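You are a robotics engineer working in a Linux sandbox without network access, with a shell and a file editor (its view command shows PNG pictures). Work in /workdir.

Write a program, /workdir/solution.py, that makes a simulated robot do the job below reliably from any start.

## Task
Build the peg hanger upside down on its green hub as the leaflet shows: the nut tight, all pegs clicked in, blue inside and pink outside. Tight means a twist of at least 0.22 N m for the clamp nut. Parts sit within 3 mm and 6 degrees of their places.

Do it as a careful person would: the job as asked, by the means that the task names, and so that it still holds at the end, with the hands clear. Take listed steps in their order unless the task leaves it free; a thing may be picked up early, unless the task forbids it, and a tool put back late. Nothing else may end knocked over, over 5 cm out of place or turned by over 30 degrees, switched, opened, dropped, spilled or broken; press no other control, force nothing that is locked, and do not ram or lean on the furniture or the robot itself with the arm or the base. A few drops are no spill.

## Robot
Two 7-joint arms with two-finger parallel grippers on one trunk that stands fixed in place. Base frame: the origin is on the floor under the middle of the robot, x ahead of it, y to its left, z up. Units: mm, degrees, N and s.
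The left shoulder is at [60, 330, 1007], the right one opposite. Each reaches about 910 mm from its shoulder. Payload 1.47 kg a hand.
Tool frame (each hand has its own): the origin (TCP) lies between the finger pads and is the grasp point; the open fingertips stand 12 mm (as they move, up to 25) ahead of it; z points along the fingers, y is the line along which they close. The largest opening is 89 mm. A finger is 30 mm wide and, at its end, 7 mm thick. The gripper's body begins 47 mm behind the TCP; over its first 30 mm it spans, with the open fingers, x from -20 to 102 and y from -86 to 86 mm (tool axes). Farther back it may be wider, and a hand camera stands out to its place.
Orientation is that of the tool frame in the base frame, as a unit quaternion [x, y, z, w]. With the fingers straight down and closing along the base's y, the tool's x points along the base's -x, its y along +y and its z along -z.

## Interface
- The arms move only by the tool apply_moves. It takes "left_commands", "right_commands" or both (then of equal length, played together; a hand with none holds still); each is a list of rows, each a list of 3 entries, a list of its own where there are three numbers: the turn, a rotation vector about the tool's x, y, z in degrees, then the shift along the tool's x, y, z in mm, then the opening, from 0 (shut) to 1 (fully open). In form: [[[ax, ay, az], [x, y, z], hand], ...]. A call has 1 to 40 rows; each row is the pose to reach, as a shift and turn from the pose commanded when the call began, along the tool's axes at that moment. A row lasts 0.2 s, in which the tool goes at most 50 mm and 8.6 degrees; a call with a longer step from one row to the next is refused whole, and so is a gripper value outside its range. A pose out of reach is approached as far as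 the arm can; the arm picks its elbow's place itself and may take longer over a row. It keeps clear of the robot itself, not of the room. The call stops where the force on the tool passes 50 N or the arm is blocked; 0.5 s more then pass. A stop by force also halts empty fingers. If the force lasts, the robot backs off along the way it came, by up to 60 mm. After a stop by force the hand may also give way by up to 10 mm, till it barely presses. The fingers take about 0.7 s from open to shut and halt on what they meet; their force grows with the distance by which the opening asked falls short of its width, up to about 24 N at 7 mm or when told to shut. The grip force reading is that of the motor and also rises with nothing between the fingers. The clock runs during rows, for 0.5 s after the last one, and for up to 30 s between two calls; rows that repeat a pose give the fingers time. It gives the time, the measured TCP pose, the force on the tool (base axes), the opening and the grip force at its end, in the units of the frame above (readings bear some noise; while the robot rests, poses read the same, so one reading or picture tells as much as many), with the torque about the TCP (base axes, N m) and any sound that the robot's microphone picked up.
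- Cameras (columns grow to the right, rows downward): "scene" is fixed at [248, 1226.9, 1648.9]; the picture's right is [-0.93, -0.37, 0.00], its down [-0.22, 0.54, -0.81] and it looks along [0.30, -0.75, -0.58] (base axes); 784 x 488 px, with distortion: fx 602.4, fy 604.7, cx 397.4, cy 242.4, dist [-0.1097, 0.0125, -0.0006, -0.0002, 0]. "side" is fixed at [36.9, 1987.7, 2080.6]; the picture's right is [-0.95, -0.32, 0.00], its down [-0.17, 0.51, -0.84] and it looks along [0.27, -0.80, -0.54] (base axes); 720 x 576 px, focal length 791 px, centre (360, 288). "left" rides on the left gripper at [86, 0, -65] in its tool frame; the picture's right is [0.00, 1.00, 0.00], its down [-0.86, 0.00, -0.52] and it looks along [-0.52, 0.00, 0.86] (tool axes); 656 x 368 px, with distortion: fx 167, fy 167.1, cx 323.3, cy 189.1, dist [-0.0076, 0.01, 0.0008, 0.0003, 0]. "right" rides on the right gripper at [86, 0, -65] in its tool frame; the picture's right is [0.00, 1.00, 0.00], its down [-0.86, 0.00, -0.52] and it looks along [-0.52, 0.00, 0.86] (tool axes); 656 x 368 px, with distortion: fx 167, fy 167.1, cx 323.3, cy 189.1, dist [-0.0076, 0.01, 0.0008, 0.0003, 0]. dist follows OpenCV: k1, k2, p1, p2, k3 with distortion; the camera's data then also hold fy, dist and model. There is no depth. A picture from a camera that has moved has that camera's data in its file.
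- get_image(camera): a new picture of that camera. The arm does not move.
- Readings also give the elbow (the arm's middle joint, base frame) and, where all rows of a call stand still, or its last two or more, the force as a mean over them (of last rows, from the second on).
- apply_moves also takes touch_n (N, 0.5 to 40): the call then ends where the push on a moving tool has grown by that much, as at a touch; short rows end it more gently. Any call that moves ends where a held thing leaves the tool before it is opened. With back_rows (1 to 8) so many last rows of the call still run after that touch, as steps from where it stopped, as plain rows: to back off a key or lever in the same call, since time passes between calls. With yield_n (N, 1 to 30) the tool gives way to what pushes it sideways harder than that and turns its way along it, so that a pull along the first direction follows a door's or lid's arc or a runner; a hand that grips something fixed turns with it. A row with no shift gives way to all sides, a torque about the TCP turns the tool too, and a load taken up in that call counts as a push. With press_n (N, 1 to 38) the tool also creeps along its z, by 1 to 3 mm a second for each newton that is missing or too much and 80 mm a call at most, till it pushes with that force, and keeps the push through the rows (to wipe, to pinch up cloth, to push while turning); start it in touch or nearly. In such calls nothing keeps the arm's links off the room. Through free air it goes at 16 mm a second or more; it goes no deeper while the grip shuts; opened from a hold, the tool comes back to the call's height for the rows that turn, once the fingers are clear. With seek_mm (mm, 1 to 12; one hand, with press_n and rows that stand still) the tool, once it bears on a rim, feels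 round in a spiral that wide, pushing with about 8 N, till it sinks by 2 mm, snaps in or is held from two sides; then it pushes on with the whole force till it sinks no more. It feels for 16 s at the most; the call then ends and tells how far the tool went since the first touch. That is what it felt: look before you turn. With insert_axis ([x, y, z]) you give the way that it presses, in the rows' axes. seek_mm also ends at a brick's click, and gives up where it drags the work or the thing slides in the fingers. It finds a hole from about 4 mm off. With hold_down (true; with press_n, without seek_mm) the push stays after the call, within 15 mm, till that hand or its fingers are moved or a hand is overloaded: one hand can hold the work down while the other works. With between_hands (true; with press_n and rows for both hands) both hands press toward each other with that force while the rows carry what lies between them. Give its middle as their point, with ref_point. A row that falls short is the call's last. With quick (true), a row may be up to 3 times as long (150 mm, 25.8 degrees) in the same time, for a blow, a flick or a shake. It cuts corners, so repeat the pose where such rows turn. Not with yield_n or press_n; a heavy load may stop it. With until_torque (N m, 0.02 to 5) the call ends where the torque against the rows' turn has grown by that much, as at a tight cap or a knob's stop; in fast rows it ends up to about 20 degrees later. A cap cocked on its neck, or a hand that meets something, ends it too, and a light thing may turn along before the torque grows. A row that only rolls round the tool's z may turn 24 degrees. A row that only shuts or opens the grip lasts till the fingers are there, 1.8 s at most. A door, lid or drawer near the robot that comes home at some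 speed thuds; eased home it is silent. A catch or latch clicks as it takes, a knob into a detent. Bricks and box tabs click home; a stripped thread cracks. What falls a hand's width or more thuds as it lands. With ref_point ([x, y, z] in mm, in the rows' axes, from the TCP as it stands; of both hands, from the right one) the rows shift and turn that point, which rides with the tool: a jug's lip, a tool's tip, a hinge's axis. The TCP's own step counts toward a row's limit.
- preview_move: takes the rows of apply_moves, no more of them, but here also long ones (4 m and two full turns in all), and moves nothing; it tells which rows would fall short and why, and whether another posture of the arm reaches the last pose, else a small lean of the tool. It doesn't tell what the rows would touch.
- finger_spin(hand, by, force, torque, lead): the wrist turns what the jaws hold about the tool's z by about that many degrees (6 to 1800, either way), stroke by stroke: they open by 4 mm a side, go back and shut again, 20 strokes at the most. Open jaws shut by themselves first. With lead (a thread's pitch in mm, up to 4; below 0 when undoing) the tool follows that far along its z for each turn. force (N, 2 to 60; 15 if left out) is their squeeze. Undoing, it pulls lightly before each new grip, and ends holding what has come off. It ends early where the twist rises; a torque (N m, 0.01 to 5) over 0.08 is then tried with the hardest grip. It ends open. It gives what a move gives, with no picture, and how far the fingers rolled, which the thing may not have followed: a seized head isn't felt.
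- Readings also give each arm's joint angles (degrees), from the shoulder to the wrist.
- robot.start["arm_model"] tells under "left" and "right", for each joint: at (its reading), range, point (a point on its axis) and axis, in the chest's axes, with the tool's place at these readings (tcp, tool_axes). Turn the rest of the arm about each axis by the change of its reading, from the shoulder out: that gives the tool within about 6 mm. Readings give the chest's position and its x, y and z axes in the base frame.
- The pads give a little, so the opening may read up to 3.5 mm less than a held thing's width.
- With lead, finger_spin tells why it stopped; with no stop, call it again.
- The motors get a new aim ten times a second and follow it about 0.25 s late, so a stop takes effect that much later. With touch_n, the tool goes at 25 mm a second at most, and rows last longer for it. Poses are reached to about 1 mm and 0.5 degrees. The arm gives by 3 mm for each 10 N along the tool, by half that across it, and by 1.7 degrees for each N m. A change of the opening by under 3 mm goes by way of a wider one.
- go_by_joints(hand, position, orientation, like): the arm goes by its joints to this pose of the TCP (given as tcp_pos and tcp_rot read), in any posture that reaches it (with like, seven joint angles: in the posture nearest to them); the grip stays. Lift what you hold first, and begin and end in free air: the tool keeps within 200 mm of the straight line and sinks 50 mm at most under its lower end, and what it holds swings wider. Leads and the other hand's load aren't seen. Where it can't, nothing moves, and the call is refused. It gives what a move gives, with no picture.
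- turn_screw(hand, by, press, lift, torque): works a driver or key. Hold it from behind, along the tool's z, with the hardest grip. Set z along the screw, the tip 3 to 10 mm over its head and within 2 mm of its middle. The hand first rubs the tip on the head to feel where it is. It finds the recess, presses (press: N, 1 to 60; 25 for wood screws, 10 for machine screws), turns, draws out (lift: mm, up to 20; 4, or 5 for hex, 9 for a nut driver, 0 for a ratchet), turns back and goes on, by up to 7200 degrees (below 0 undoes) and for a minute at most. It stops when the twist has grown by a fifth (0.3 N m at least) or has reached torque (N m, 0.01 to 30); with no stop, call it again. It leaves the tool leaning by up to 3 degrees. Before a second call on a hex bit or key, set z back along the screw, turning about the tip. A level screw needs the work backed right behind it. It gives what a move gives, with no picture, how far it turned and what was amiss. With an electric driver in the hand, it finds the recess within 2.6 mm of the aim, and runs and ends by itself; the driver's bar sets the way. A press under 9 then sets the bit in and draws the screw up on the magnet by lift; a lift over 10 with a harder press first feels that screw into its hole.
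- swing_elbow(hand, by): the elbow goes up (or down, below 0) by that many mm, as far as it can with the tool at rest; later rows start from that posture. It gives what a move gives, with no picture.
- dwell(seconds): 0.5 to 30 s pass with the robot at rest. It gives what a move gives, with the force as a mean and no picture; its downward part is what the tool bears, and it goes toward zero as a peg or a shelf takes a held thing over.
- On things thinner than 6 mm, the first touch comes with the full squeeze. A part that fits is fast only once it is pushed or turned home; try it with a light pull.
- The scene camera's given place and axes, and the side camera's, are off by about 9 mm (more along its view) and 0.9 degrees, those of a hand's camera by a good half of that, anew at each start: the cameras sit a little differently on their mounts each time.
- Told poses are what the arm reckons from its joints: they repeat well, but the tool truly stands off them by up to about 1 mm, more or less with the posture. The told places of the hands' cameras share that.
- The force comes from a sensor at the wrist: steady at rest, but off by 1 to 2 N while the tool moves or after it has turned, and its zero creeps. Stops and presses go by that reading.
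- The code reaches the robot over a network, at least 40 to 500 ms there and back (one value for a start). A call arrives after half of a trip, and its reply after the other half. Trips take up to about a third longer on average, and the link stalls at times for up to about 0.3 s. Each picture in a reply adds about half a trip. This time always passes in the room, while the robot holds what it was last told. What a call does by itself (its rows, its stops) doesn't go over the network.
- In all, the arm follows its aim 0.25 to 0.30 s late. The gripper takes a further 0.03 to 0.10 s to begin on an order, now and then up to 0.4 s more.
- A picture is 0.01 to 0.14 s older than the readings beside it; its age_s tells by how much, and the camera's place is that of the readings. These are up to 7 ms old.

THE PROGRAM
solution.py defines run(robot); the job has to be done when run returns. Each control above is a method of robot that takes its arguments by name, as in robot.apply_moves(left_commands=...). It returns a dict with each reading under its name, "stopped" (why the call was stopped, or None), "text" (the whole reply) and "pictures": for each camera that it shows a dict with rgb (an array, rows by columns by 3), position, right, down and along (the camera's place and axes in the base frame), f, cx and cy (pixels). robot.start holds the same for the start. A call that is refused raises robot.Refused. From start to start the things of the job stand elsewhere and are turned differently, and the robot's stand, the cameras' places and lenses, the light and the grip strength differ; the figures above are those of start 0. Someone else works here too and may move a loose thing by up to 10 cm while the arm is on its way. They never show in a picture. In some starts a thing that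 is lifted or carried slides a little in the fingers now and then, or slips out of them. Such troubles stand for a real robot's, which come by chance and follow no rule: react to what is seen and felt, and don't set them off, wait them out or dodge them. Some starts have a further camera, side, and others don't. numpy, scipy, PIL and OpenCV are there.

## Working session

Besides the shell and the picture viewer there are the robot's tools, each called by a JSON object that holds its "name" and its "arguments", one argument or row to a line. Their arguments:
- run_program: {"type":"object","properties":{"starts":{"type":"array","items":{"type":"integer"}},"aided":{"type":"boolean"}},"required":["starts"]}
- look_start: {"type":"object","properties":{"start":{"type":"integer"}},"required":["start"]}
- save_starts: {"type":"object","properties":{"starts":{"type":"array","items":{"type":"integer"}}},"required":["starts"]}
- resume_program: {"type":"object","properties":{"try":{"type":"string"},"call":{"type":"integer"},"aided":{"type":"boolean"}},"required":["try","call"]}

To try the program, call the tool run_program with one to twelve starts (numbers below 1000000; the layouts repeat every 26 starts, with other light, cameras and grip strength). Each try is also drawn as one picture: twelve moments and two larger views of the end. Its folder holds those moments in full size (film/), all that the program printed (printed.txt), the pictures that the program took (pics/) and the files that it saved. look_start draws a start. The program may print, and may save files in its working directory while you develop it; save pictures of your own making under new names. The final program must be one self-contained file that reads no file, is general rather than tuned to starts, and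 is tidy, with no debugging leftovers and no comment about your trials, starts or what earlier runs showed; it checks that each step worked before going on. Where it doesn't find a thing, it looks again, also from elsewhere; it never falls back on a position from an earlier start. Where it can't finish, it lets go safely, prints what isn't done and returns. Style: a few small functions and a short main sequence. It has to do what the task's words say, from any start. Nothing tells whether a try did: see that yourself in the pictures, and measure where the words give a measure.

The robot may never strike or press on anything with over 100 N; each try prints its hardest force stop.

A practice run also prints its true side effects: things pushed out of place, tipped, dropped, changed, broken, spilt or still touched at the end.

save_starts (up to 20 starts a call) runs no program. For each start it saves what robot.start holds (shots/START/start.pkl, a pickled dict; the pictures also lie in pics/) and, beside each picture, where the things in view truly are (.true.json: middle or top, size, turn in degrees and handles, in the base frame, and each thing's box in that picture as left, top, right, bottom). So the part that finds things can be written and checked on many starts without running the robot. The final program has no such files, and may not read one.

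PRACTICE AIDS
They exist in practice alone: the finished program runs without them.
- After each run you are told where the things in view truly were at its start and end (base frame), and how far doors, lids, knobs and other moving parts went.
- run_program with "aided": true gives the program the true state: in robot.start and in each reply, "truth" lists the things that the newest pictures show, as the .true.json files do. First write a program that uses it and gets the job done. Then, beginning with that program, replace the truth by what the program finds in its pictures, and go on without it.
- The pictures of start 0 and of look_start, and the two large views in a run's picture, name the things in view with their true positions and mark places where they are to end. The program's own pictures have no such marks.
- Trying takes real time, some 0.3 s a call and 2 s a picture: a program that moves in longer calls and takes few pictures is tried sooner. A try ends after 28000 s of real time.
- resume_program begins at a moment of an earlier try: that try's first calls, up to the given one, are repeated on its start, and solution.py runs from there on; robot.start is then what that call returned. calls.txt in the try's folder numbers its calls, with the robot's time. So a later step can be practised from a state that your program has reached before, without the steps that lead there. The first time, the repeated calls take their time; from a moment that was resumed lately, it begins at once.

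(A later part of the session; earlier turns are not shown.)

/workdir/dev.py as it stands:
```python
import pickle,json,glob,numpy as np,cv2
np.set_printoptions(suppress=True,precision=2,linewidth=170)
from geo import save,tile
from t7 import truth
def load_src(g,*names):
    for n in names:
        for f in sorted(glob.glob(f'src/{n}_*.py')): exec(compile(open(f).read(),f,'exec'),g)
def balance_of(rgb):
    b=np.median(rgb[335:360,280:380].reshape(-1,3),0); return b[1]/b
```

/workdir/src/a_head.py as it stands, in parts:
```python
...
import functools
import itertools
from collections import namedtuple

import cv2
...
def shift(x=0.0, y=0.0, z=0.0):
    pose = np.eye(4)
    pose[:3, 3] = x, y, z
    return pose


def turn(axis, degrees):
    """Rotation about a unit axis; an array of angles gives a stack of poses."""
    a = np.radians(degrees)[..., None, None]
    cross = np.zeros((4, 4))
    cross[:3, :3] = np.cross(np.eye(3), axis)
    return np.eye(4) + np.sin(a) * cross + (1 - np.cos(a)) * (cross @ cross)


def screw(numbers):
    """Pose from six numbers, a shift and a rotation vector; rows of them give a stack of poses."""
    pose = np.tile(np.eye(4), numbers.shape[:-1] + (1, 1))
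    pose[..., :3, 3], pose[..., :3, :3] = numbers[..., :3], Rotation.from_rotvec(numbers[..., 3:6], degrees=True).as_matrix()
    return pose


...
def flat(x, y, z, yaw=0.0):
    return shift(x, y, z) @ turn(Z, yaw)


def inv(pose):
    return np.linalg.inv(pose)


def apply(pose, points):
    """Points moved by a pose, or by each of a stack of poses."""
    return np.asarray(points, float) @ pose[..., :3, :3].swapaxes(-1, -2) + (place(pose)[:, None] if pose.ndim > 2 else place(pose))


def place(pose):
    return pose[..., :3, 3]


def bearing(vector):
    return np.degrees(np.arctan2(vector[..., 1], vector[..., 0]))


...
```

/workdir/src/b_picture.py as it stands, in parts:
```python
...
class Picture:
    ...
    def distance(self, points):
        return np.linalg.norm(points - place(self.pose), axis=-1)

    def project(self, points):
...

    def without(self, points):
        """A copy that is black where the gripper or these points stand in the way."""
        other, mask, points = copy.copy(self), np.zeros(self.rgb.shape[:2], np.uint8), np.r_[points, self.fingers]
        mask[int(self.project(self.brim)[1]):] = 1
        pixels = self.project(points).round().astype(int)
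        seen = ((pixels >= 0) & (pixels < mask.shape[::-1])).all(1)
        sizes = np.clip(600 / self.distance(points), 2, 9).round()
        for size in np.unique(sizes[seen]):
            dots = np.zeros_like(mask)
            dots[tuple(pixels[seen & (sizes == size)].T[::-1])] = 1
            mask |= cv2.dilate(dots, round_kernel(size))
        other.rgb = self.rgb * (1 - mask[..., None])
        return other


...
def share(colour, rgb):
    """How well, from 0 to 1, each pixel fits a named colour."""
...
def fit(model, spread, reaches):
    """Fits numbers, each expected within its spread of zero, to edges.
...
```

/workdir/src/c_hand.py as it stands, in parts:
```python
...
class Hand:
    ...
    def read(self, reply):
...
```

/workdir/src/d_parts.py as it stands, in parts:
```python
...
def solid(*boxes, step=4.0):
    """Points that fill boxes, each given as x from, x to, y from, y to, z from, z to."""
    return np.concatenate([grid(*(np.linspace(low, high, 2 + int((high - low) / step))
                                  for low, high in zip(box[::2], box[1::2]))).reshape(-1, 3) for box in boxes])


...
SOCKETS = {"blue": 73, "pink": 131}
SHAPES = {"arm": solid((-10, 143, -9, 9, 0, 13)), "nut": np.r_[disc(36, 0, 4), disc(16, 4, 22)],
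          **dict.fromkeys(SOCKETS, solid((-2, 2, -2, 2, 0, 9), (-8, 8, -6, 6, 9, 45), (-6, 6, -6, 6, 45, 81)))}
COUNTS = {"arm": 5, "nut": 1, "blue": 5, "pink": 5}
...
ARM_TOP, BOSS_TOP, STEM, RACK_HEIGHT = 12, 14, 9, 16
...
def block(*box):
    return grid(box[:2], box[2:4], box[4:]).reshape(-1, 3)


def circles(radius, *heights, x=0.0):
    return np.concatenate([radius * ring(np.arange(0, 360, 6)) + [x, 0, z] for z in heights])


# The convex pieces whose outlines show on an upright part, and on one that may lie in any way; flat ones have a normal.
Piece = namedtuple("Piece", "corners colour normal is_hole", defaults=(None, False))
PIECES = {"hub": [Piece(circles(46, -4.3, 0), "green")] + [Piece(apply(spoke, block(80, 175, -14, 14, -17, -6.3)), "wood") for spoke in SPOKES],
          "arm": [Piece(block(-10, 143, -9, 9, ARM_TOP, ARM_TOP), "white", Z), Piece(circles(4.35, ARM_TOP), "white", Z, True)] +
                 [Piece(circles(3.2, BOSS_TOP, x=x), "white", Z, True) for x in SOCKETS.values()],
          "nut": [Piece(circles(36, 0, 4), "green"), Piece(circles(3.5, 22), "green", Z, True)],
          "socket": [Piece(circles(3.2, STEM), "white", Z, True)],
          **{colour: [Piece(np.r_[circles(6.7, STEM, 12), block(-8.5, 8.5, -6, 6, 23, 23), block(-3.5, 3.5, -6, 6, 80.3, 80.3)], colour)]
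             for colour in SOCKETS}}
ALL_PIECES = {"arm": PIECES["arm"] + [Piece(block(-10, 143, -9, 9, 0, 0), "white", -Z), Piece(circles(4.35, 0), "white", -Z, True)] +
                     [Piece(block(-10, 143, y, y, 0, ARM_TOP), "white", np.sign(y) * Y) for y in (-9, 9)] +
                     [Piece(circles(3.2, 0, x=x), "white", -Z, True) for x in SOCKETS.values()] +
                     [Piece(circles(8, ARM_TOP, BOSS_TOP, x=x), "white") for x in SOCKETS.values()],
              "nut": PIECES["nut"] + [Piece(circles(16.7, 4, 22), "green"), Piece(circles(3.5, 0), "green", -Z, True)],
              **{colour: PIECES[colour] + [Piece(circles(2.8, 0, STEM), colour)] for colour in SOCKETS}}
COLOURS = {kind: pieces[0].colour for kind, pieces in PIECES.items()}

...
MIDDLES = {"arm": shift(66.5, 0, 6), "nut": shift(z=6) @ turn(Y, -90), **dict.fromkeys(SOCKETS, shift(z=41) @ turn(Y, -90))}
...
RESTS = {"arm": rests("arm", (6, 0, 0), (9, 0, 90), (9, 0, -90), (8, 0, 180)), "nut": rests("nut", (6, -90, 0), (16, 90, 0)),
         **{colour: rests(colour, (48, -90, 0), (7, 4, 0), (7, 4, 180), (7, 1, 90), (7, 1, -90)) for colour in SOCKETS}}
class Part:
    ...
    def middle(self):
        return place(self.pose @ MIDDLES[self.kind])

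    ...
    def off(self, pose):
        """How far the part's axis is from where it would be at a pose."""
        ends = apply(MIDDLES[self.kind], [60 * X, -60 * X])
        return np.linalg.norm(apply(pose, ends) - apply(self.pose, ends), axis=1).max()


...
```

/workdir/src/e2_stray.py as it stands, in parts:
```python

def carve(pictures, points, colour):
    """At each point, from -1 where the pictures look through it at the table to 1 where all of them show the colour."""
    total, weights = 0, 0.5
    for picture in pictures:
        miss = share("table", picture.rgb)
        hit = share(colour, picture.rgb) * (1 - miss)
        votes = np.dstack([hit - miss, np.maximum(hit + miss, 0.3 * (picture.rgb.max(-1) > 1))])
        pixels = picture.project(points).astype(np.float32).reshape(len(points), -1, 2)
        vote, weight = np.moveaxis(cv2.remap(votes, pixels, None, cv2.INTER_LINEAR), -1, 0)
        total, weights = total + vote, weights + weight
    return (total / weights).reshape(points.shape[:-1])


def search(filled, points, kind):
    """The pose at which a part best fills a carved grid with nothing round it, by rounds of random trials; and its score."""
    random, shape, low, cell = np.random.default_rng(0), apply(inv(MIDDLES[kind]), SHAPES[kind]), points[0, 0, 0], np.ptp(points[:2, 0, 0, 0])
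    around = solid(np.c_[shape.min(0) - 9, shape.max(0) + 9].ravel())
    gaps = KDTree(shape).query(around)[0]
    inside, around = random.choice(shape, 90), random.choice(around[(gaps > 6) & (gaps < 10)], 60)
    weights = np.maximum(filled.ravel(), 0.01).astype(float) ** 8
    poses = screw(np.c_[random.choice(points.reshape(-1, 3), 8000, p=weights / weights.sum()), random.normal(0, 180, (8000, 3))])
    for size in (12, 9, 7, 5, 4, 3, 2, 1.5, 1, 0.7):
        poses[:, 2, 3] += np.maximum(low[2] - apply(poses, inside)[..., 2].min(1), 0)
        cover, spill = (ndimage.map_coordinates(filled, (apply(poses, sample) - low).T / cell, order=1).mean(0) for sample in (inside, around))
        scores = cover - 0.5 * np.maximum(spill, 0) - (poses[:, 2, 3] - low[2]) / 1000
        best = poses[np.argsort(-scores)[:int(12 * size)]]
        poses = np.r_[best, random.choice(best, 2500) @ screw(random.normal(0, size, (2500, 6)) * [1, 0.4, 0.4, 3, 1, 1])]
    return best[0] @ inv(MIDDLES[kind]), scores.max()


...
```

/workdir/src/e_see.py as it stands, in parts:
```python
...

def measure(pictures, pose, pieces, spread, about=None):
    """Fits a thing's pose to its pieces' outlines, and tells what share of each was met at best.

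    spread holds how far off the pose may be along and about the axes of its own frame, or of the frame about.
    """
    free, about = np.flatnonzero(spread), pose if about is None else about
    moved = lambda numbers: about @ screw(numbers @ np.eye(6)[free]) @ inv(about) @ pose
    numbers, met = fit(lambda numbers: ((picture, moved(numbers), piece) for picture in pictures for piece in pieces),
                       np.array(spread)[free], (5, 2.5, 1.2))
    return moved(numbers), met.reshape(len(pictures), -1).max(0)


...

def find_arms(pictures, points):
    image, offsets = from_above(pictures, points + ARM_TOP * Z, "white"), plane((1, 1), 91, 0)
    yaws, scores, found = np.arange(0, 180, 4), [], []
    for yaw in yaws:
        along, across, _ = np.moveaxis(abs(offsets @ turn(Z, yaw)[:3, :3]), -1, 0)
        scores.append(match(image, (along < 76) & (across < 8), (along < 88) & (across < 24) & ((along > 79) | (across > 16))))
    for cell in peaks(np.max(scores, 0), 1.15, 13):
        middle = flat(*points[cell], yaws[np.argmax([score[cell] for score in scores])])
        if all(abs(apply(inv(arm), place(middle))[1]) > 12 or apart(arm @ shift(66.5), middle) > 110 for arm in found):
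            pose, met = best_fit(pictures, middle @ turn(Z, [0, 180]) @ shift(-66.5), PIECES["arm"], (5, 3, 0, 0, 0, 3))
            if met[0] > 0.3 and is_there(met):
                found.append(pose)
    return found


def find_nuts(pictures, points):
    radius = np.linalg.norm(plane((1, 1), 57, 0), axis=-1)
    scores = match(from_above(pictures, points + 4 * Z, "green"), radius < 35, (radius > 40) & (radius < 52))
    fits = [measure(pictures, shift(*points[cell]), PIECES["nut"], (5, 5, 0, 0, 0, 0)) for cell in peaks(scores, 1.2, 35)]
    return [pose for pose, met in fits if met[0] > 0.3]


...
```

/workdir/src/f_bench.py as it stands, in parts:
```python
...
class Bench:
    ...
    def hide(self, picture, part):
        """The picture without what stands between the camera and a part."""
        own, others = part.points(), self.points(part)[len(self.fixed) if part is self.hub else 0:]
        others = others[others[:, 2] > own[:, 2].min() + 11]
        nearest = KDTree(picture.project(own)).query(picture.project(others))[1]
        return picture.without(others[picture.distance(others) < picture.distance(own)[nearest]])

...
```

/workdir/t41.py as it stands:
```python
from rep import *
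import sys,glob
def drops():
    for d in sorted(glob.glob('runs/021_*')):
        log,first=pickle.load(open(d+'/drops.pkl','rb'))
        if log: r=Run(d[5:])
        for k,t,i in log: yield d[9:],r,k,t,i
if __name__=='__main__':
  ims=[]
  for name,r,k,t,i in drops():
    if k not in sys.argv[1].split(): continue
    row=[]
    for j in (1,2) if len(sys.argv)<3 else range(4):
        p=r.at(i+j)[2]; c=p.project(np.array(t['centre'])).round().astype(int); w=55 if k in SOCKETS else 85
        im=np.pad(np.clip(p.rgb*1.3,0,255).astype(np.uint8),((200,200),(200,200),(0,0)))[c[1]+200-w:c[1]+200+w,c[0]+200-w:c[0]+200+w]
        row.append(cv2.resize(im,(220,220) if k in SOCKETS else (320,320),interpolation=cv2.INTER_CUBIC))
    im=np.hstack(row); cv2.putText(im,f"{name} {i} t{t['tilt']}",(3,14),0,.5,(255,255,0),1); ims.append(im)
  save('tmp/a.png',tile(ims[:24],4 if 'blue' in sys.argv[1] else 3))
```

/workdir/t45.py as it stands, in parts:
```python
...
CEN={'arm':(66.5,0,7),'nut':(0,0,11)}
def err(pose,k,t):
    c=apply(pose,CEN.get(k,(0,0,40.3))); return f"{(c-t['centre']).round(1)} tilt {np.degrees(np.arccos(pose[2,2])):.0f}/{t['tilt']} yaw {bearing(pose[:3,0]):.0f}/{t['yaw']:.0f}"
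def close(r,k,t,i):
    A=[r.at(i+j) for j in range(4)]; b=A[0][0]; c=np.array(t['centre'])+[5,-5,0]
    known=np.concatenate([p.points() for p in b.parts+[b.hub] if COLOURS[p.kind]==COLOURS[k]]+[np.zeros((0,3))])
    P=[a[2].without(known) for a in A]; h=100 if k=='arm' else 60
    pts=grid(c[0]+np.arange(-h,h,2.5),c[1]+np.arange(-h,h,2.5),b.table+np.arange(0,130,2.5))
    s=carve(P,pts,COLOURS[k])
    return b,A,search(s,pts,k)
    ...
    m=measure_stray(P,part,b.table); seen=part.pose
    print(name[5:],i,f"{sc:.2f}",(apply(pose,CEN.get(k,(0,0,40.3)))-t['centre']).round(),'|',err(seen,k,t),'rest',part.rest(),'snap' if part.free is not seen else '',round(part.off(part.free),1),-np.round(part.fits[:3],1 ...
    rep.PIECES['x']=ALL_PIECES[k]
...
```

View /workdir/tmp/a.png

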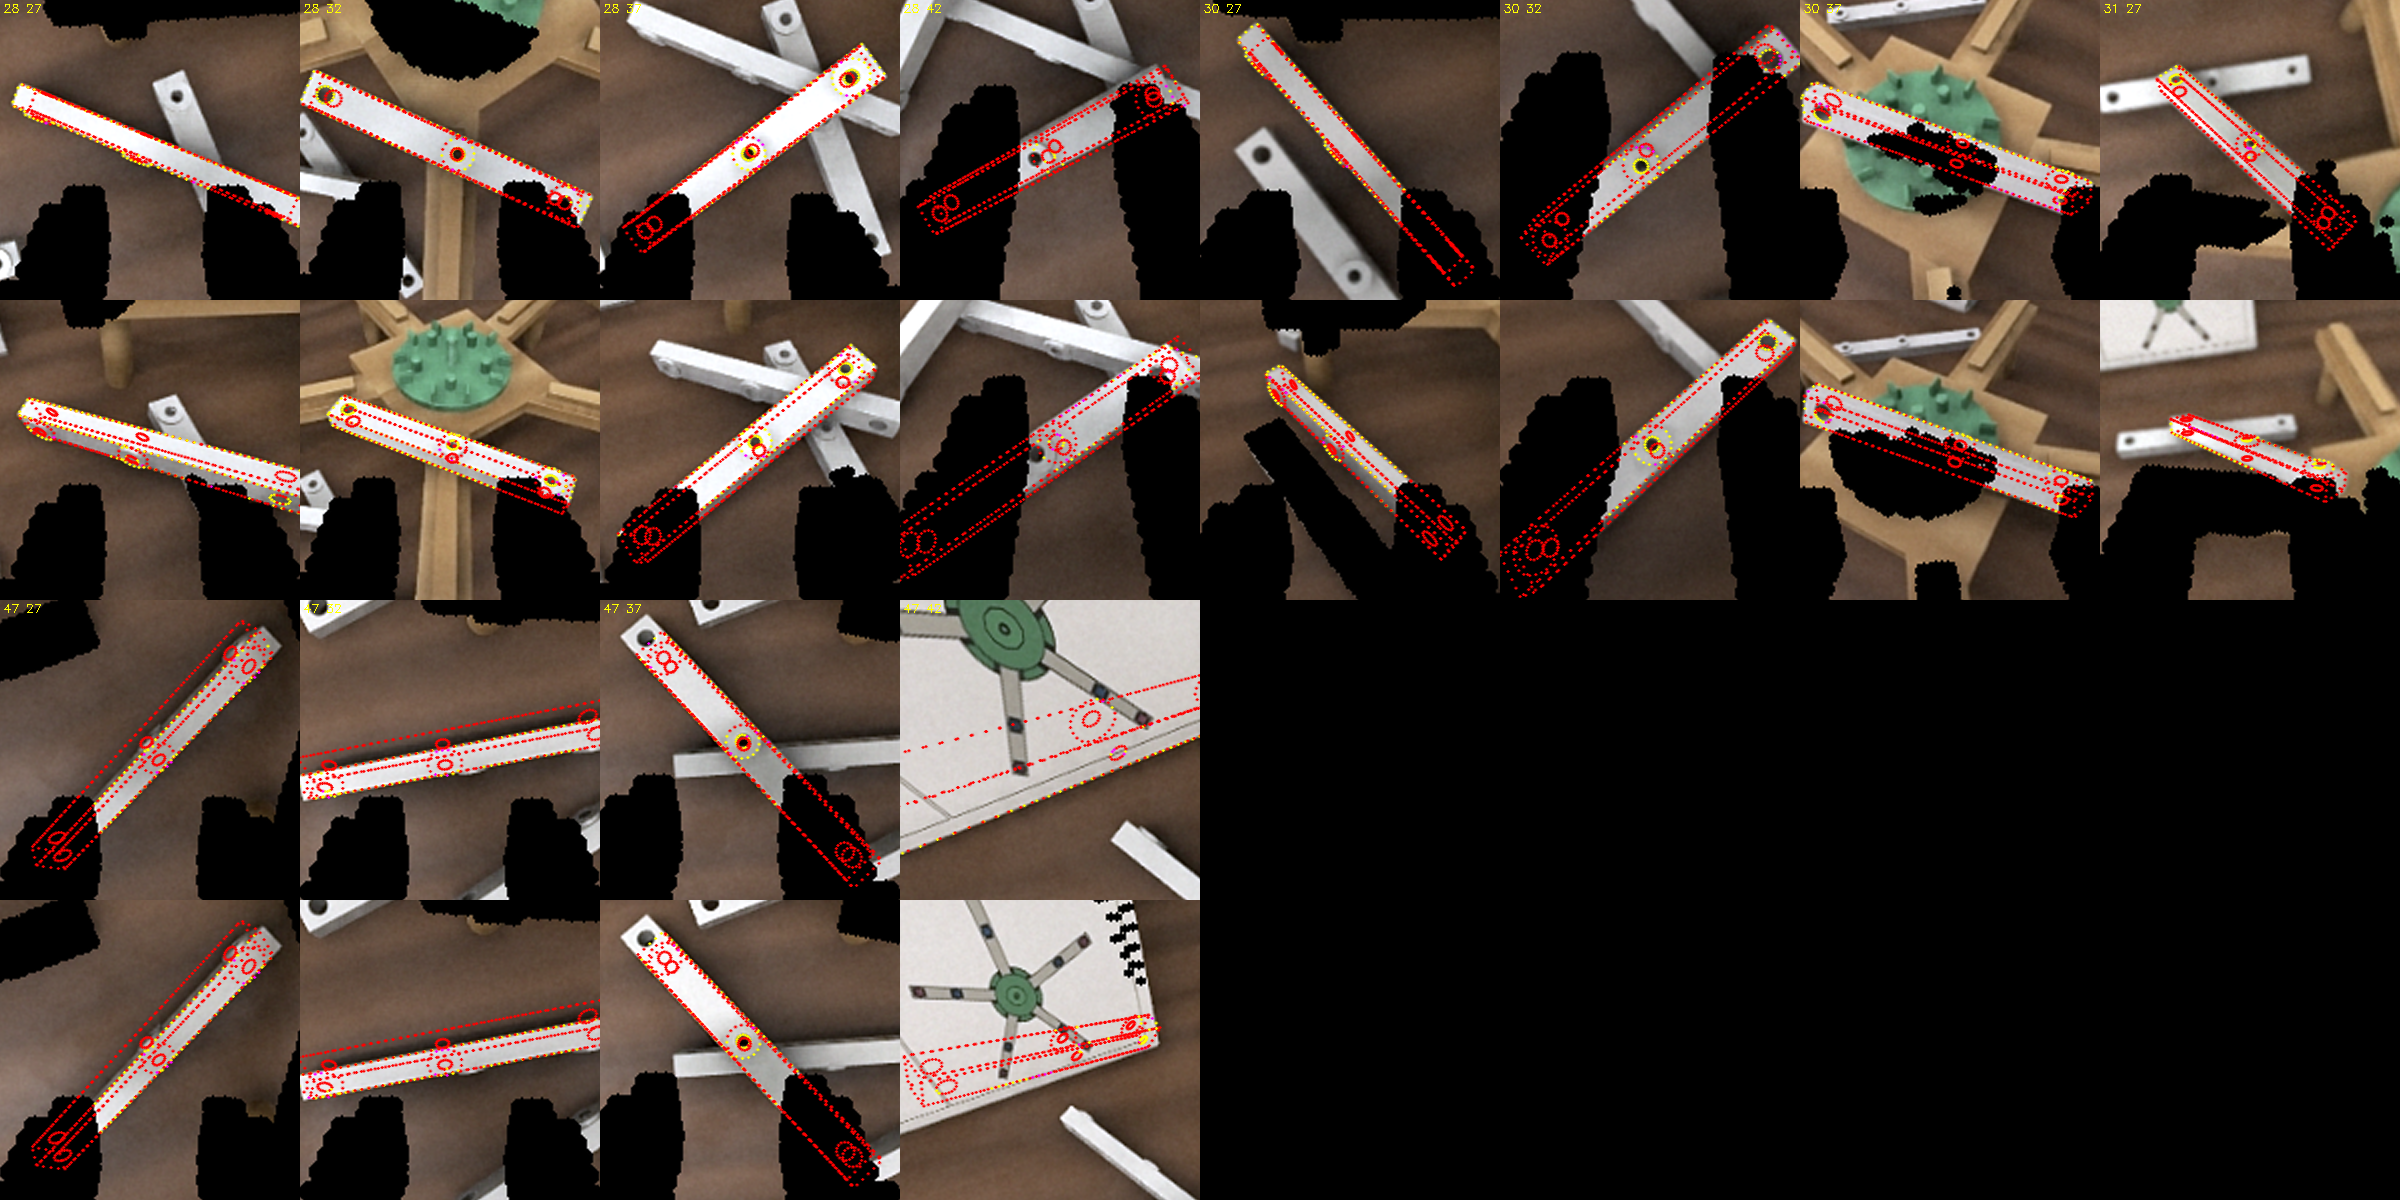

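```bash
cd /workdir && cat > t48.py <<'E'
from t45 import *
import rep
SOLIDS={"arm":[block(-10,143,-9,9,0,12)]+[circles(8,12,14,x=x) for x in SOCKETS.values()],
        "nut":[circles(36,0,4),circles(16.7,4,22)],
        **dict.fromkeys(SOCKETS,[PIECES['blue'][0].corners,circles(2.8,0,STEM)])}
HOLES={"arm":[(circles(4.35,12),Z),(circles(4.35,0),-Z)]+[(circles(3.2,z,x=x),n) for x in SOCKETS.values() for z,n in ((14,Z),(0,-Z))]}
def surface(kind,count=900):
    rng=np.random.default_rng(0); T=[];N=[]
    for c in SOLIDS[kind]:
        h=ConvexHull(c); T.append(c[h.simplices]); N.append(h.equations[:,:3])
    T,N=np.concatenate(T),np.concatenate(N); A=np.linalg.norm(np.cross(T[:,1]-T[:,0],T[:,2]-T[:,0]),axis=1)/2
    i=rng.choice(len(A),count*12,p=A/A.sum()); P=(rng.dirichlet([1,1,1],len(i))[...,None]*T[i]).sum(1); N=N[i]
    # farthest point thinning
    keep=[0]; d=np.linalg.norm(P-P[0],axis=1)
    for _ in range(count-1):
        keep.append(d.argmax()); d=np.minimum(d,np.linalg.norm(P-P[keep[-1]],axis=1))
    return P[keep],N[keep],np.full(count,A.sum()/count)
SURF={k:surface(k,500) for k in COUNTS}
def votes(p,colour):
    miss=share('table',p.rgb); hit=share(colour,p.rgb)*(1-miss)
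    return cv2.GaussianBlur(((hit-NEUT*(1-hit)-(1-NEUT)*miss)*(p.rgb.max(-1)>1)).astype(np.float32),(0,0),0.8)
NEUT=0.3
def cover(P,V,poses,kind):
    pts,nor,ar=SURF[kind]; W=apply(poses,pts).astype(np.float32); tot=0
    for p,v in zip(P,V):
        eye=(place(p.pose)-place(poses@MIDDLES[kind])); eye/=np.linalg.norm(eye,axis=1,keepdims=True)
        f=np.maximum(np.einsum('ni,nij->nj',eye,poses[:,:3,:3])@nor.T,0)
        tot=tot+(cv2.remap(v,p.project(W).astype(np.float32),None,cv2.INTER_LINEAR)*f)@ar
    return tot/len(P)
def refine(P,part,table):
    k=part.kind; V=[votes(p,COLOURS[k]) for p in P]; rng=np.random.default_rng(0); out=[]
    for end in (1,-1):
        along=end*(part.pose@MIDDLES[k])[:3,0]
        poses=flat(*part.middle(),bearing(along))@turn(Y,-np.degrees(np.arcsin(along[2])))@turn(X,np.arange(0,360,30))
        best=poses
        for size in (3,2,1.5,1,.7,.5,.3):
            poses=np.r_[best,rng.choice(best,400)@screw(rng.normal(0,size,(400,6))*[1.5,.7,.7,5,1,1])]
            s=cover(P,V,poses@inv(MIDDLES[k]),k); best=poses[np.argsort(-s)[:int(8*size)+1]]
        out.append((s.max(),best[0]@inv(MIDDLES[k])))
    return sorted(out,key=lambda o:-o[0])
if __name__=='__main__':
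  ims=[]
  for name,r,k,t,i in drops():
    if k not in sys.argv[1].split(): continue
    b,A,(pose,sc)=close(r,k,t,i); t1=time.time()
    if np.linalg.norm(apply(pose,CEN.get(k,(0,0,40.3)))-t['centre'])>20: continue
    part=Part(k,pose); P=[b.hide(a[2],part) for a in A]
    (s1,seen),(s2,_)=refine(P,part,b.table)
    print(name[5:],i,err(seen,k,t),round(s1),round(s2),f'{time.time()-t1:.1f}s',flush=True)
    rep.PIECES['x']=ALL_PIECES[k]
E
export OMP_NUM_THREADS=1; python t48.py "blue pink" > tmp/n.txt & python t48.py "arm nut"; wait; cat tmp/n.txt
```

```text
28 27 [1.3 0.4 0.8] tilt 94/94 yaw 46/46 1969 1954 0.6s
28 32 [ 4.   2.1 -2.2] tilt 176/0 yaw 32/-148 2533 2499 0.5s
28 37 [ 2.8 -8.3 -1. ] tilt 168/15 yaw -73/-73 2347 2337 0.6s
30 27 [-0.4 -0.3  1.9] tilt 85/90 yaw 24/24 1617 1611 0.6s
30 37 [0.3 0.4 0.5] tilt 126/120 yaw 102/-79 1985 1980 0.5s
31 27 [-1.3  1.6 -1.2] tilt 153/36 yaw 36/-145 2511 2475 0.6s
43 31 [-2.5  0.7  0.3] tilt 53/68 yaw 32/-167 2115 1851 0.5s
47 27 [ 0.7 -0.8  0.2] tilt 93/90 yaw -68/-68 1480 1446 0.6s
47 32 [ 0.6 -0.4 -4.2] tilt 91/90 yaw 86/-94 1955 1943 0.6s
47 37 [ 4.   2.2 -4.6] tilt 160/14 yaw 36/-144 2291 2223 0.7s
27 32 [-0.5  0.5  0.9] tilt 94/94 yaw -64/8 432 417 0.6s
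27 37 [-0.4  0.3  1.6] tilt 95/94 yaw -62/167 825 817 0.6s
27 42 [-2.3  4.   5.8] tilt 73/91 yaw 23/15 430 410 0.5s
27 47 [ 0.6 -0.1 -0.1] tilt 13/14 yaw 170/-4 408 398 0.5s
27 52 [-0.7  0.2  0.4] tilt 92/94 yaw -97/-171 591 571 0.6s
28 52 [-0.9 -0.   0.7] tilt 92/91 yaw -68/-70 974 923 0.6s
30 44 [ 1.6 -0.3  0.7] tilt 95/94 yaw 44/-93 607 585 0.6s
30 49 [0.7 0.2 0.6] tilt 93/91 yaw -31/-35 819 785 0.5s
30 55 [ 2.  -0.5  0.7] tilt 14/15 yaw -108/-101 532 514 0.5s
31 36 [-4.6 -3.4 -2.5] tilt 85/94 yaw -63/114 1036 1033 0.6s
31 41 [ 1.1  0.6 -0. ] tilt 89/91 yaw 146/-33 882 845 0.6s
31 46 [0.1 0.6 0.2] tilt 90/91 yaw -143/38 932 896 0.5s
31 51 [1.8 0.8 0.4] tilt 95/94 yaw -53/-152 629 624 0.5s
31 61 [1.1 0.4 1.6] tilt 14/15 yaw 176/-7 436 419 0.5s
34 32 [-0.5 -1.2 -0.5] tilt 90/91 yaw -47/133 1003 956 0.5s
34 37 [ 3.6 -4.7 -3.6] tilt 84/94 yaw 17/-60 917 904 0.5s
34 42 [-0.2 -0.4 -0.5] tilt 91/91 yaw 178/-3 923 892 0.5s
34 47 [ 0.3 -0.4 -0.9] tilt 91/91 yaw 66/66 813 781 0.6s
35 32 [ 0.4 -0.4 -1.6] tilt 91/91 yaw -173/7 508 498 0.6s
35 37 [ 0.1 -0.8 -0.2] tilt 90/91 yaw -43/-42 829 796 0.6s
35 42 [ 1.2 -0.1 -2.1] tilt 89/91 yaw 54/-122 755 694 0.5s
43 36 [1.  0.3 0.2] tilt 90/91 yaw 121/-59 839 827 0.6s
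43 41 [ 2.1  0.7 -0.2] tilt 89/91 yaw 81/82 980 933 0.6s
43 46 [ 0.9  1.4 -0.5] tilt 76/94 yaw 170/79 345 333 0.5s
47 48 [-1.5  0.  -2. ] tilt 86/91 yaw -61/-55 781 758 0.5s
47 55 [-1.9  0.1 -0.5] tilt 93/91 yaw 86/-95 680 640 0.6s
47 65 [-1.5 -0.1  2.9] tilt 164/19 yaw 56/-5 355 351 0.5s
```

```bash
cd /workdir && cat > t49.py <<'E'
from t48 import *
def meas(pictures,pose,pieces,spread,about,reaches):
    free=np.flatnonzero(spread); moved=lambda n: about@screw(n@np.eye(6)[free])@inv(about)@pose
    n,met=fit(lambda n:((p,moved(n),pc) for p in pictures for pc in pieces),np.array(spread)[free],reaches)
    return moved(n),met.reshape(len(pictures),-1)
BOX=[Piece(block(-10,143,-9,9,0,12),'white')]+[p for p in ALL_PIECES['arm'] if p.is_hole or p.normal is None]
for name,r,k,t,i in drops():
    if k!='arm': continue
    b,A,(pose,sc)=close(r,k,t,i)
    if np.linalg.norm(apply(pose,CEN.get(k,(0,0,40.3)))-t['centre'])>20: continue
    part=Part(k,pose); P=[b.hide(a[2],part) for a in A]; V=[votes(p,'white') for p in P]
    sil=refine(P,part,b.table)[0][1]
    print(name[5:],i)
    for tag,base,pieces,re in (('faces',None,ALL_PIECES[k],(3,1.5)),('box',None,BOX,(3,1.5)),('sil+faces',sil,ALL_PIECES[k],(3,1.2)),('sil+box',sil,BOX,(3,1.2))):
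        t1=time.time(); out=[]
        for end in (0,180):
            for roll in ((0,180) if base is not None else (0,90,180,270)):
                if base is None:
                    along=(pose@MIDDLES[k])[:3,0]; m=flat(*part.middle(),bearing(along))@turn(Y,-np.degrees(np.arcsin(along[2])))
                else: m=base@MIDDLES[k]
                m=m@turn(Z,end)@turn(X,roll)
                s,met=meas(P,m@inv(MIDDLES[k]),pieces,(4,2,2,10,2,2),m,re); out.append((met.mean(0).sum(),s))
        out.sort(key=lambda o:-o[0])
        print('   ',tag,err(out[0][1],k,t),np.round([o[0] for o in out[:3]],2),f'{time.time()-t1:.1f}s',flush=True)
E
export OMP_NUM_THREADS=1; python t49.py
```

```text
28 27
    faces [ 0.8 -0.3  0.7] tilt 95/94 yaw 46/46 [1.93 1.27 1.27] 3.2s
    box [ 0.8 -0.3  0.8] tilt 95/94 yaw 46/46 [1.79 1.02 0.99] 2.3s
    sil+faces [ 0.7 -0.4  0.7] tilt 95/94 yaw 46/46 [2.04 1.3  1.16] 0.9s
    sil+box [ 0.7 -0.3  0.8] tilt 95/94 yaw 46/46 [1.85 1.09 0.99] 0.7s
28 32
    faces [0.9 0.2 0.1] tilt 1/0 yaw -148/-148 [3.62 3.03 1.8 ] 2.4s
    box [0.9 0.2 0.3] tilt 1/0 yaw -148/-148 [3.5  3.05 1.68] 1.7s
    sil+faces [1.1 0.4 0.1] tilt 1/0 yaw -148/-148 [3.09 2.45 1.66] 1.2s
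    sil+box [0.9 0.5 0.5] tilt 3/0 yaw -148/-148 [3.01 2.6  1.6 ] 0.8s
28 37
    faces [-0.2  2.3 -3.1] tilt 165/15 yaw -73/-73 [1.44 1.36 1.2 ] 2.7s
    box [-0.1  2.4 -3. ] tilt 166/15 yaw -73/-73 [1.24 1.11 1.09] 1.9s
    sil+faces [ 2.4 -6.5  1.4] tilt 14/15 yaw -73/-73 [1.13 1.13 1.06] 1.3s
    sil+box [ 2.5 -6.4  2.1] tilt 12/15 yaw -73/-73 [1.21 1.16 0.94] 1.0s
30 27
    faces [-0.3 -0.4  0.5] tilt 90/90 yaw 24/24 [1.45 1.12 0.94] 2.3s
    box [-0.5 -0.3  1. ] tilt 90/90 yaw 24/24 [1.34 0.86 0.82] 1.6s
    sil+faces [-0.4 -0.4  0.5] tilt 90/90 yaw 24/24 [1.46 1.03 0.82] 1.0s
    sil+box [-0.8 -0.3  1.3] tilt 87/90 yaw 24/24 [1.45 0.88 0.76] 0.7s
30 37
    faces [0.2 0.9 1.3] tilt 100/120 yaw 99/-79 [0.94 0.86 0.85] 3.1s
    box [ 0.2 -1.1  1.9] tilt 15/120 yaw 101/-79 [0.93 0.89 0.89] 2.5s
    sil+faces [ 0.8 -0.2  0.3] tilt 123/120 yaw -79/-79 [2.51 2.15 2.03] 1.0s
    sil+box [ 0.8 -0.2  0.3] tilt 121/120 yaw -79/-79 [2.3  2.04 1.91] 0.7s
31 27
    faces [-0.1  2.3 -2.8] tilt 150/36 yaw -145/-145 [1.56 1.56 1.39] 3.0s
    box [0.5 2.4 0.3] tilt 31/36 yaw -145/-145 [1.88 1.77 1.53] 1.8s
    sil+faces [-0.3  1.6  1.4] tilt 37/36 yaw -144/-145 [2.79 2.5  1.64] 1.0s
    sil+box [-0.3  1.7  1.5] tilt 35/36 yaw -145/-145 [2.82 2.43 1.56] 0.9s
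47 27
    faces [ 0.5  0.2 -0.5] tilt 94/90 yaw -68/-68 [1.27 0.98 0.96] 2.9s
    box [-0.1  1.1  0.9] tilt 99/90 yaw -68/-68 [1.17 0.77 0.76] 1.9s
    sil+faces [ 1.1 -0.8 -0.3] tilt 93/90 yaw -68/-68 [1.26 1.05 0.9 ] 1.2s
    sil+box [ 0.8 -0.9 -0. ] tilt 96/90 yaw -68/-68 [1.11 0.86 0.81] 0.8s
47 32
    faces [ 0.9 -0.9 -0.2] tilt 88/90 yaw -94/-94 [1.84 1.29 1.26] 2.6s
    box [ 1.  -0.5  0.2] tilt 89/90 yaw -94/-94 [1.84 1.24 1.02] 2.1s
    sil+faces [ 0.9 -1.1 -0.9] tilt 89/90 yaw -94/-94 [1.86 1.27 1.19] 1.2s
    sil+box [ 1.  -0.6  0.1] tilt 89/90 yaw -94/-94 [1.84 0.99 0.95] 0.8s
47 37
    faces [-7.2 -6.2  1.1] tilt 13/14 yaw 36/-144 [1.14 1.14 1.04] 3.2s
    box [-5.5 -6.1  5.2] tilt 80/14 yaw 35/-144 [1.05 1.03 0.87] 1.9s
    sil+faces [ 1.5  0.5 -3. ] tilt 166/14 yaw -144/-144 [2.24 2.17 1.43] 1.1s
    sil+box [ 1.6  0.1 -0.5] tilt 15/14 yaw -144/-144 [2.07 2.04 1.42] 0.7s
```

```bash
cd /workdir && python - <<'E'
def sub(path, old, new, end=None):
    s=open(path).read()
    if end is not None:
        i=s.index(old); j=s.index(end,i) if end else len(s); s=s[:i]+new+s[j:]
    else:
        assert s.count(old)==1,(path,old,s.count(old)); s=s.replace(old,new)
    open(path,'w').write(s)
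sub('src/a_head.py','import itertools\n','import itertools\nimport re\n')
sub('src/a_head.py','def inv(pose):','''def about(frame, motion):
    """A motion that is given in a frame's own axes, in the axes of the base."""
    return frame @ motion @ inv(frame)


def inv(pose):''')
# parts
sub('src/d_parts.py','ALL_PIECES = {','''SOLIDS = {"arm": [Piece(block(-10, 143, -9, 9, 0, ARM_TOP), "white")] + [Piece(circles(8, ARM_TOP, BOSS_TOP, x=x), "white") for x in SOCKETS.values()],
          "nut": [Piece(circles(36, 0, 4), "green"), Piece(circles(16.7, 4, 22), "green")],
          **{colour: PIECES[colour] + [Piece(circles(2.8, 0, STEM), colour)] for colour in SOCKETS}}
ALL_PIECES = {kind: solids + PIECES[kind][1:] for kind, solids in SOLIDS.items()}
ALL_PIECES["arm"] += [Piece(circles(radius, 0, x=x), "white", -Z, True) for x, radius in ((0, 4.35), (73, 3.2), (131, 3.2))]
''',end='COLOURS =')
sub('src/d_parts.py','# The convex pieces whose outlines show on an upright part, and on one that may lie in any way; flat ones have a normal.','# Convex pieces, whose outlines show on an upright part (PIECES) or on one that lies in any way; flat ones have a normal.')
# seeing
sub('src/e_see.py','def measure(','''def measure(pictures, pose, pieces, spread, frame=None, reaches=(5, 2.5, 1.2)):
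    """Fits a thing's pose to its pieces' outlines, and tells what share of each was met in each picture.

    spread holds how far off the pose may be along and about the axes of its own frame, or of the given one.
    """
    free, frame = np.flatnonzero(spread), pose if frame is None else frame
    moved = lambda numbers: about(frame, screw(numbers @ np.eye(6)[free])) @ pose
    numbers, met = fit(lambda numbers: ((picture, moved(numbers), piece) for picture in pictures for piece in pieces),
                       np.array(spread)[free], reaches)
    return moved(numbers), met.reshape(len(pictures), -1)


def best_fit(pictures, poses, pieces, spread, frame=None):
    """Measures from each of several first guesses in the nearest pictures; gives the best, and how well each piece was met."""
    near = sorted(pictures, key=lambda picture: picture.distance(place(poses[0])))[:4]
    fits = [measure(near, pose, pieces, spread, frame) for pose in poses]
    return max(((pose, met.max(0)) for pose, met in fits), key=lambda result: result[1].sum())


def is_there(part, met):
    """Whether enough of a part's outline was met, and of an upright arm one of the holes."""
    return met[0] > 0.22 and (part.kind != "arm" or part.rest() or met[1:].max() > 0.3)


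''',end='def find_arms')
sub('src/e_see.py','if met[0] > 0.3 and is_there(met):','if min(met[0], met[1:].max()) > 0.3:')
sub('src/e_see.py','fits = [measure(pictures, shift(*points[cell]), PIECES["nut"]','fits = [best_fit(pictures, [shift(*points[cell])], PIECES["nut"]')
sub('src/e2_stray.py','def search(','''def climb(poses, score, sizes, count):
    """The best pose after rounds of random trials, ever nearer to the best ones so far."""
    random = np.random.default_rng(0)
    for size in sizes:
        best = poses[np.argsort(-score(poses))[:int(12 * size)]]
        poses = np.r_[best, random.choice(best, count) @ screw(random.normal(0, size, (count, 6)) * [1.2, 0.5, 0.5, 4, 1, 1])]
    return best[:1]


def search(filled, points, kind):
    """The part that best fills a carved grid, low down and with nothing round it; and how well it does."""
    def score(middles):
        cover, spill = (ndimage.map_coordinates(filled, (apply(middles, sample) - low).T / cell, order=1, cval=-0.2).mean(0) for sample in samples)
        return cover - 0.5 * np.maximum(spill, 0) - (middles[:, 2, 3] - low[2]) / 1000

    random, shape, low, cell = np.random.default_rng(0), apply(inv(MIDDLES[kind]), SHAPES[kind]), points[0, 0, 0], np.ptp(points[:2, 0, 0, 0])
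    around = solid(np.c_[shape.min(0) - 9, shape.max(0) + 9].ravel())
    samples = random.choice(shape, 90), random.choice(around[abs(KDTree(shape).query(around)[0] - 8) < 2], 60)
    weights = np.maximum(filled.ravel(), 0.01).astype(float) ** 8
    seeds = np.c_[random.choice(points.reshape(-1, 3), 8000, p=weights / weights.sum()), random.normal(0, 180, (8000, 3))]
    best = climb(screw(seeds), score, (12, 9, 7, 5, 4, 3, 2, 1.5, 1), 2500)
    return Part(kind, best[0] @ inv(MIDDLES[kind])), score(best)[0]


@functools.lru_cache(None)
def surface(kind):
    """Points spread over a part's faces, and their normals, in the frame of its middle."""
    points, found = np.random.default_rng(0).uniform(SHAPES[kind].min(0) - 1, SHAPES[kind].max(0) + 1, (20000, 3)), []
    for piece in SOLIDS[kind]:
        planes = ConvexHull(piece.corners).equations
        heights = points @ planes[:, :3].T + planes[:, 3]
        found.append(np.c_[points, planes[heights.argmax(1), :3]][abs(heights.max(1)) < 0.12])
    found = np.concatenate(found)
    return apply(inv(MIDDLES[kind]), found[:, :3]), found[:, 3:] @ MIDDLES[kind][:3, :3]


def fill_silhouette(pictures, part):
    """The frame of a part's middle, near where it is thought to be, at which it covers most of its colour and least else."""
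    def score(middles):
        total, moved = 0, apply(middles, points)
        for picture, vote in zip(pictures, votes):
            eye = place(inv(middles) @ picture.pose)
            facing = np.maximum(eye @ normals.T, 0) / np.linalg.norm(eye, axis=1, keepdims=True)
            total += (facing * cv2.remap(vote, picture.project(moved).astype(np.float32), None, cv2.INTER_LINEAR)).sum(1)
        return total

    points, normals = surface(part.kind)
    votes = [cv2.GaussianBlur(picture.votes(COLOURS[part.kind]) @ np.float32([1.3, -0.3]), (0, 0), 0.8) for picture in pictures]
    return climb(part.pose @ MIDDLES[part.kind] @ turn(X, np.arange(0, 180, 20)), score, (3, 2.5, 2, 1.5, 1, 0.7, 0.5, 0.3), 400)[0]


def measure_stray(pictures, part, table):
    """Fits a part that may lie in any way, from each way round, with upright first; tells whether it is there."""
    middle = fill_silhouette(pictures, part)
    fits = [measure(pictures, middle @ turn(Z, end) @ turn(X, roll) @ inv(MIDDLES[part.kind]), ALL_PIECES[part.kind],
                    (4, 2, 2, 10, 2, 2), middle, (3, 2, 1.2)) for end in (0, 180) for roll in (0, 180)]
    part.pose, met = max(fits, key=lambda result: result[1].mean(0).sum() + 0.1 * result[0][2, 2])
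    part.fits = sorted(-f[1].mean(0).sum() for f in fits); part.free = part.pose; part.met = met
    rest = RESTS[part.kind][part.rest()]
    frame = part.pose @ inv(rest)
    level = flat(*place(frame)[:2], table, bearing(frame[:3, 0])) @ rest
    part.pose = level if part.off(level) < 5 else part.pose
    return met[:, 0].max() > 0.3
''',end='')
sub('src/e2_stray.py','def carve(','''def carve(pictures, points, colour):
    """At each point, from -1 where the pictures look through it at the table to 1 where all of them show the colour."""
    total = np.float32([0, 0.5])
    for picture in pictures:
        total = total + cv2.remap(picture.votes(colour), picture.project(points).astype(np.float32).reshape(len(points), -1, 2), None, cv2.INTER_LINEAR)
    return (total[..., 0] / total[..., 1]).reshape(points.shape[:-1])


''',end='def climb')
sub('src/b_picture.py','    def without(self','''    def votes(self, colour):
        """For each pixel a vote, from -1 for the table to 1 for the colour, and its weight."""
        miss = share("table", self.rgb)
        hit = share(colour, self.rgb) * (1 - miss)
        return np.dstack([hit - miss, np.maximum(hit + miss, np.float32(0.3) * (self.rgb.max(-1) > 1))])

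    def without(self''')
E
sed -i 's/\[1.3, -0.3\]/[1, 0]) - 0.3 * (picture.rgb.max(-1) > 1).astype(np.float32) * np.float32([1][0]/' /dev/null
python - <<'E'
s=open('/workdir/src/e2_stray.py').read()
s=s.replace('picture.votes(COLOURS[part.kind]) @ np.float32([1.3, -0.3])','picture.votes(COLOURS[part.kind])[..., 0] - np.float32(0.3) * (picture.rgb.max(-1) > 1)')
open('/workdir/src/e2_stray.py','w').write(s)
s=open('/workdir/t45.py').read()
s=s.replace("b,A,(pose,sc)=close(r,k,t,i); t1=time.time()\n    part=Part(k,pose);","b,A,(part,sc)=close(r,k,t,i); t1=time.time(); pose=part.pose\n   ").replace("-np.round(part.fits[:3],1)","-np.round(part.fits[:3],1),m,f'{time.time()-t0:.0f}s'").replace("(apply(pose,CEN.get(k,(0,0,40.3)))-t['centre']).round(),'|',","")
open('/workdir/t45.py','w').write(s)
E
export OMP_NUM_THREADS=1; python t45.py "blue pink" > tmp/n.txt & python t45.py "arm nut"; wait; cat tmp/n.txt
```

```text
28 27 0.58 [ 0.7 -0.3  0.8] tilt 95/94 yaw 46/46 rest 2  0.0 [1.9 1.1 1. ] True 3s
28 32 0.75 [0.9 0.2 0.3] tilt 1/0 yaw -148/-148 rest 0  0.0 [3.5 3.4 1.8] True 3s
28 37 0.74 [ 2.4 -1.6  0.9] tilt 52/15 yaw -74/-73 rest 2  0.0 [0.9 0.9 0.8] True 4s
28 42 0.67 [-46.6  34.8   0.8] tilt 14/94 yaw -80/46 rest 0  0.0 [1.4 1.2 1. ] True 3s
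28 47 0.82 [ 0.  -1.6  1.1] tilt 10/180 yaw -70/-78 rest 0  0.0 [0.9 0.9 0.8] False 2s
30 27 0.67 [-0.9  0.   0.6] tilt 90/90 yaw 24/24 rest 2 snap 0.8 [1.4 0.9 0.8] True 3s
30 32 0.75 [-56.3  21.8  10.3] tilt 9/90 yaw 113/23 rest 0  0.0 [2.4 2.2 1.2] True 3s
30 37 0.77 [ 0.2 -1.2  1.9] tilt 15/120 yaw 101/-79 rest 0  0.0 [1.  0.9 0.9] True 3s
31 27 0.67 [-2.2  1.6  1.8] tilt 42/36 yaw 36/-145 rest 0  0.0 [1.3 1.2 1.1] True 3s
43 31 0.70 [ 0.7 -0.2  1.6] tilt 67/68 yaw 34/-167 rest 0  0.0 [1.5 1.4 0.2] True 2s
47 27 0.59 [-0.7 -1.5  1.1] tilt 90/90 yaw -68/-68 rest 2 snap 1.6 [1.1 0.9 0.6] True 3s
47 32 0.61 [ 0.8 -0.5  1.1] tilt 90/90 yaw -94/-94 rest 1 snap 1.2 [1.8 1.  0.9] True 3s
47 37 0.79 [-9.4 -7.7  2.2] tilt 15/14 yaw 36/-144 rest 0  0.0 [2.1 1.8 0.9] True 3s
47 42 0.67 [83.9 29.9 55.2] tilt 82/90 yaw -69/32 rest 1  0.0 [0.9 0.7 0.7] True 3s
27 32 0.21 [12.   1.2 14.8] tilt 50/94 yaw 6/8 rest 2  0.0 [0.4 0.4 0.2] False 2s
27 37 0.75 [-0.8 -1.8  0.7] tilt 94/94 yaw -13/167 rest 2 snap 3.2 [1.1 1.1 0.5] True 2s
27 42 0.32 [-0.7  0.5  0.7] tilt 104/91 yaw 159/15 rest 1  0.0 [0.5 0.5 0.4] True 1s
27 47 0.60 [0.  0.4 2.4] tilt 15/14 yaw 72/-4 rest 0  0.0 [0.8 0.8 0.8] True 1s
27 52 0.67 [-0.7  0.6  0.7] tilt 94/94 yaw -171/-171 rest 2 snap 1.3 [1.3 1.3 0.8] True 1s
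28 52 0.76 [-1.   1.3  0.4] tilt 91/91 yaw -70/-70 rest 4 snap 1.6 [1.3 1.3 0.7] True 2s
30 44 0.47 [ 2.5 -0.7  0.6] tilt 91/94 yaw -4/-93 rest 4 snap 4.7 [1.  1.  0.3] True 1s
30 49 0.67 [0.1 0.2 1.8] tilt 90/91 yaw -35/-35 rest 4  0.0 [1.  1.  0.5] True 1s
30 55 0.70 [ 1.4 -0.7  2.3] tilt 16/15 yaw 164/-101 rest 0  0.0 [0.9 0.9 0.9] True 1s
31 36 0.80 [-1.6  2.1 -0.8] tilt 94/94 yaw -145/114 rest 2 snap 4.5 [1.5 1.5 0.8] True 1s
31 41 0.73 [0.9 0.4 1.8] tilt 89/91 yaw 149/-33 rest 1  0.0 [1.  1.  0.3] True 2s
31 46 0.73 [-0.3  0.1  2. ] tilt 89/91 yaw 41/38 rest 2  0.0 [1.3 1.3 0.7] True 1s
31 51 0.72 [ 2.1 -0.3  1. ] tilt 86/94 yaw 105/-152 rest 2  0.0 [0.5 0.5 0.4] False 1s
31 56 0.55 [ 28.4 -52.1  -0.2] tilt 88/91 yaw 133/38 rest 4  0.0 [0.6 0.6 0.4] True 1s
31 61 0.61 [0.2 0.5 1.5] tilt 16/15 yaw -7/-7 rest 0  0.0 [1.  1.  0.7] True 1s
34 32 0.75 [-2.1  1.7  0.1] tilt 91/91 yaw 133/133 rest 3 snap 4.5 [1.2 1.2 0.6] True 1s
34 37 0.77 [-0.3  0.1  0.1] tilt 94/94 yaw 120/-60 rest 1 snap 2.4 [1.3 1.3 0.8] True 1s
34 42 0.71 [-0.6 -0.8  1.8] tilt 88/91 yaw 176/-3 rest 4  0.0 [0.9 0.9 0.4] True 2s
34 47 0.71 [-0.2  0.6  1. ] tilt 89/91 yaw -113/66 rest 2  0.0 [1.  1.  0.6] True 2s
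34 52 0.80 [-27.1 -10.7  -4.9] tilt 94/81 yaw 159/-159 rest 1 snap 4.1 [0.6 0.6 0.4] True 2s
34 57 0.69 [-49.6  -7.9   8.5] tilt 94/94 yaw 28/-81 rest 1  0.0 [0.3 0.3 0.2] True 1s
35 32 0.15 [  1.3 -10.1   4. ] tilt 58/91 yaw -118/7 rest 2  0.0 [0.4 0.4 0.3] True 1s
35 37 0.60 [-0.1 -1.   1.5] tilt 91/91 yaw -43/-42 rest 4  0.0 [0.7 0.7 0.5] True 1s
35 42 0.41 [-0.4 -0.  -0.2] tilt 90/91 yaw 58/-122 rest 2  0.0 [0.9 0.9 0.6] True 2s
43 36 0.75 [0.9 0.3 2.4] tilt 89/91 yaw -56/-59 rest 2  0.0 [1.1 1.1 0.3] True 2s
43 41 0.74 [1.4 1.4 2.8] tilt 88/91 yaw 86/82 rest 1  0.0 [1.1 1.1 0.6] True 2s
43 46 0.69 [0.6 0.5 1.1] tilt 94/94 yaw -145/79 rest 2  0.0 [1.  1.  0.5] True 1s
47 48 0.71 [ 0.1  0.2 -2.8] tilt 97/91 yaw -88/-55 rest 2  0.0 [0.6 0.6 0.5] True 2s
47 55 0.61 [-1.4  1.7  1.1] tilt 94/91 yaw 176/-95 rest 2 snap 3.7 [1.1 1.1 0.7] True 2s
47 60 0.08 [-10.5 -11.4  14.3] tilt 27/102 yaw 21/48 rest 0  0.0 [0.3 0.3 0.3] True 1s
47 65 0.58 [-0.3  0.2 -1.2] tilt 19/19 yaw 54/-5 rest 0  0.0 [0.8 0.8 0.8] True 1ssed: couldn't edit /dev/null: not a regular file
```

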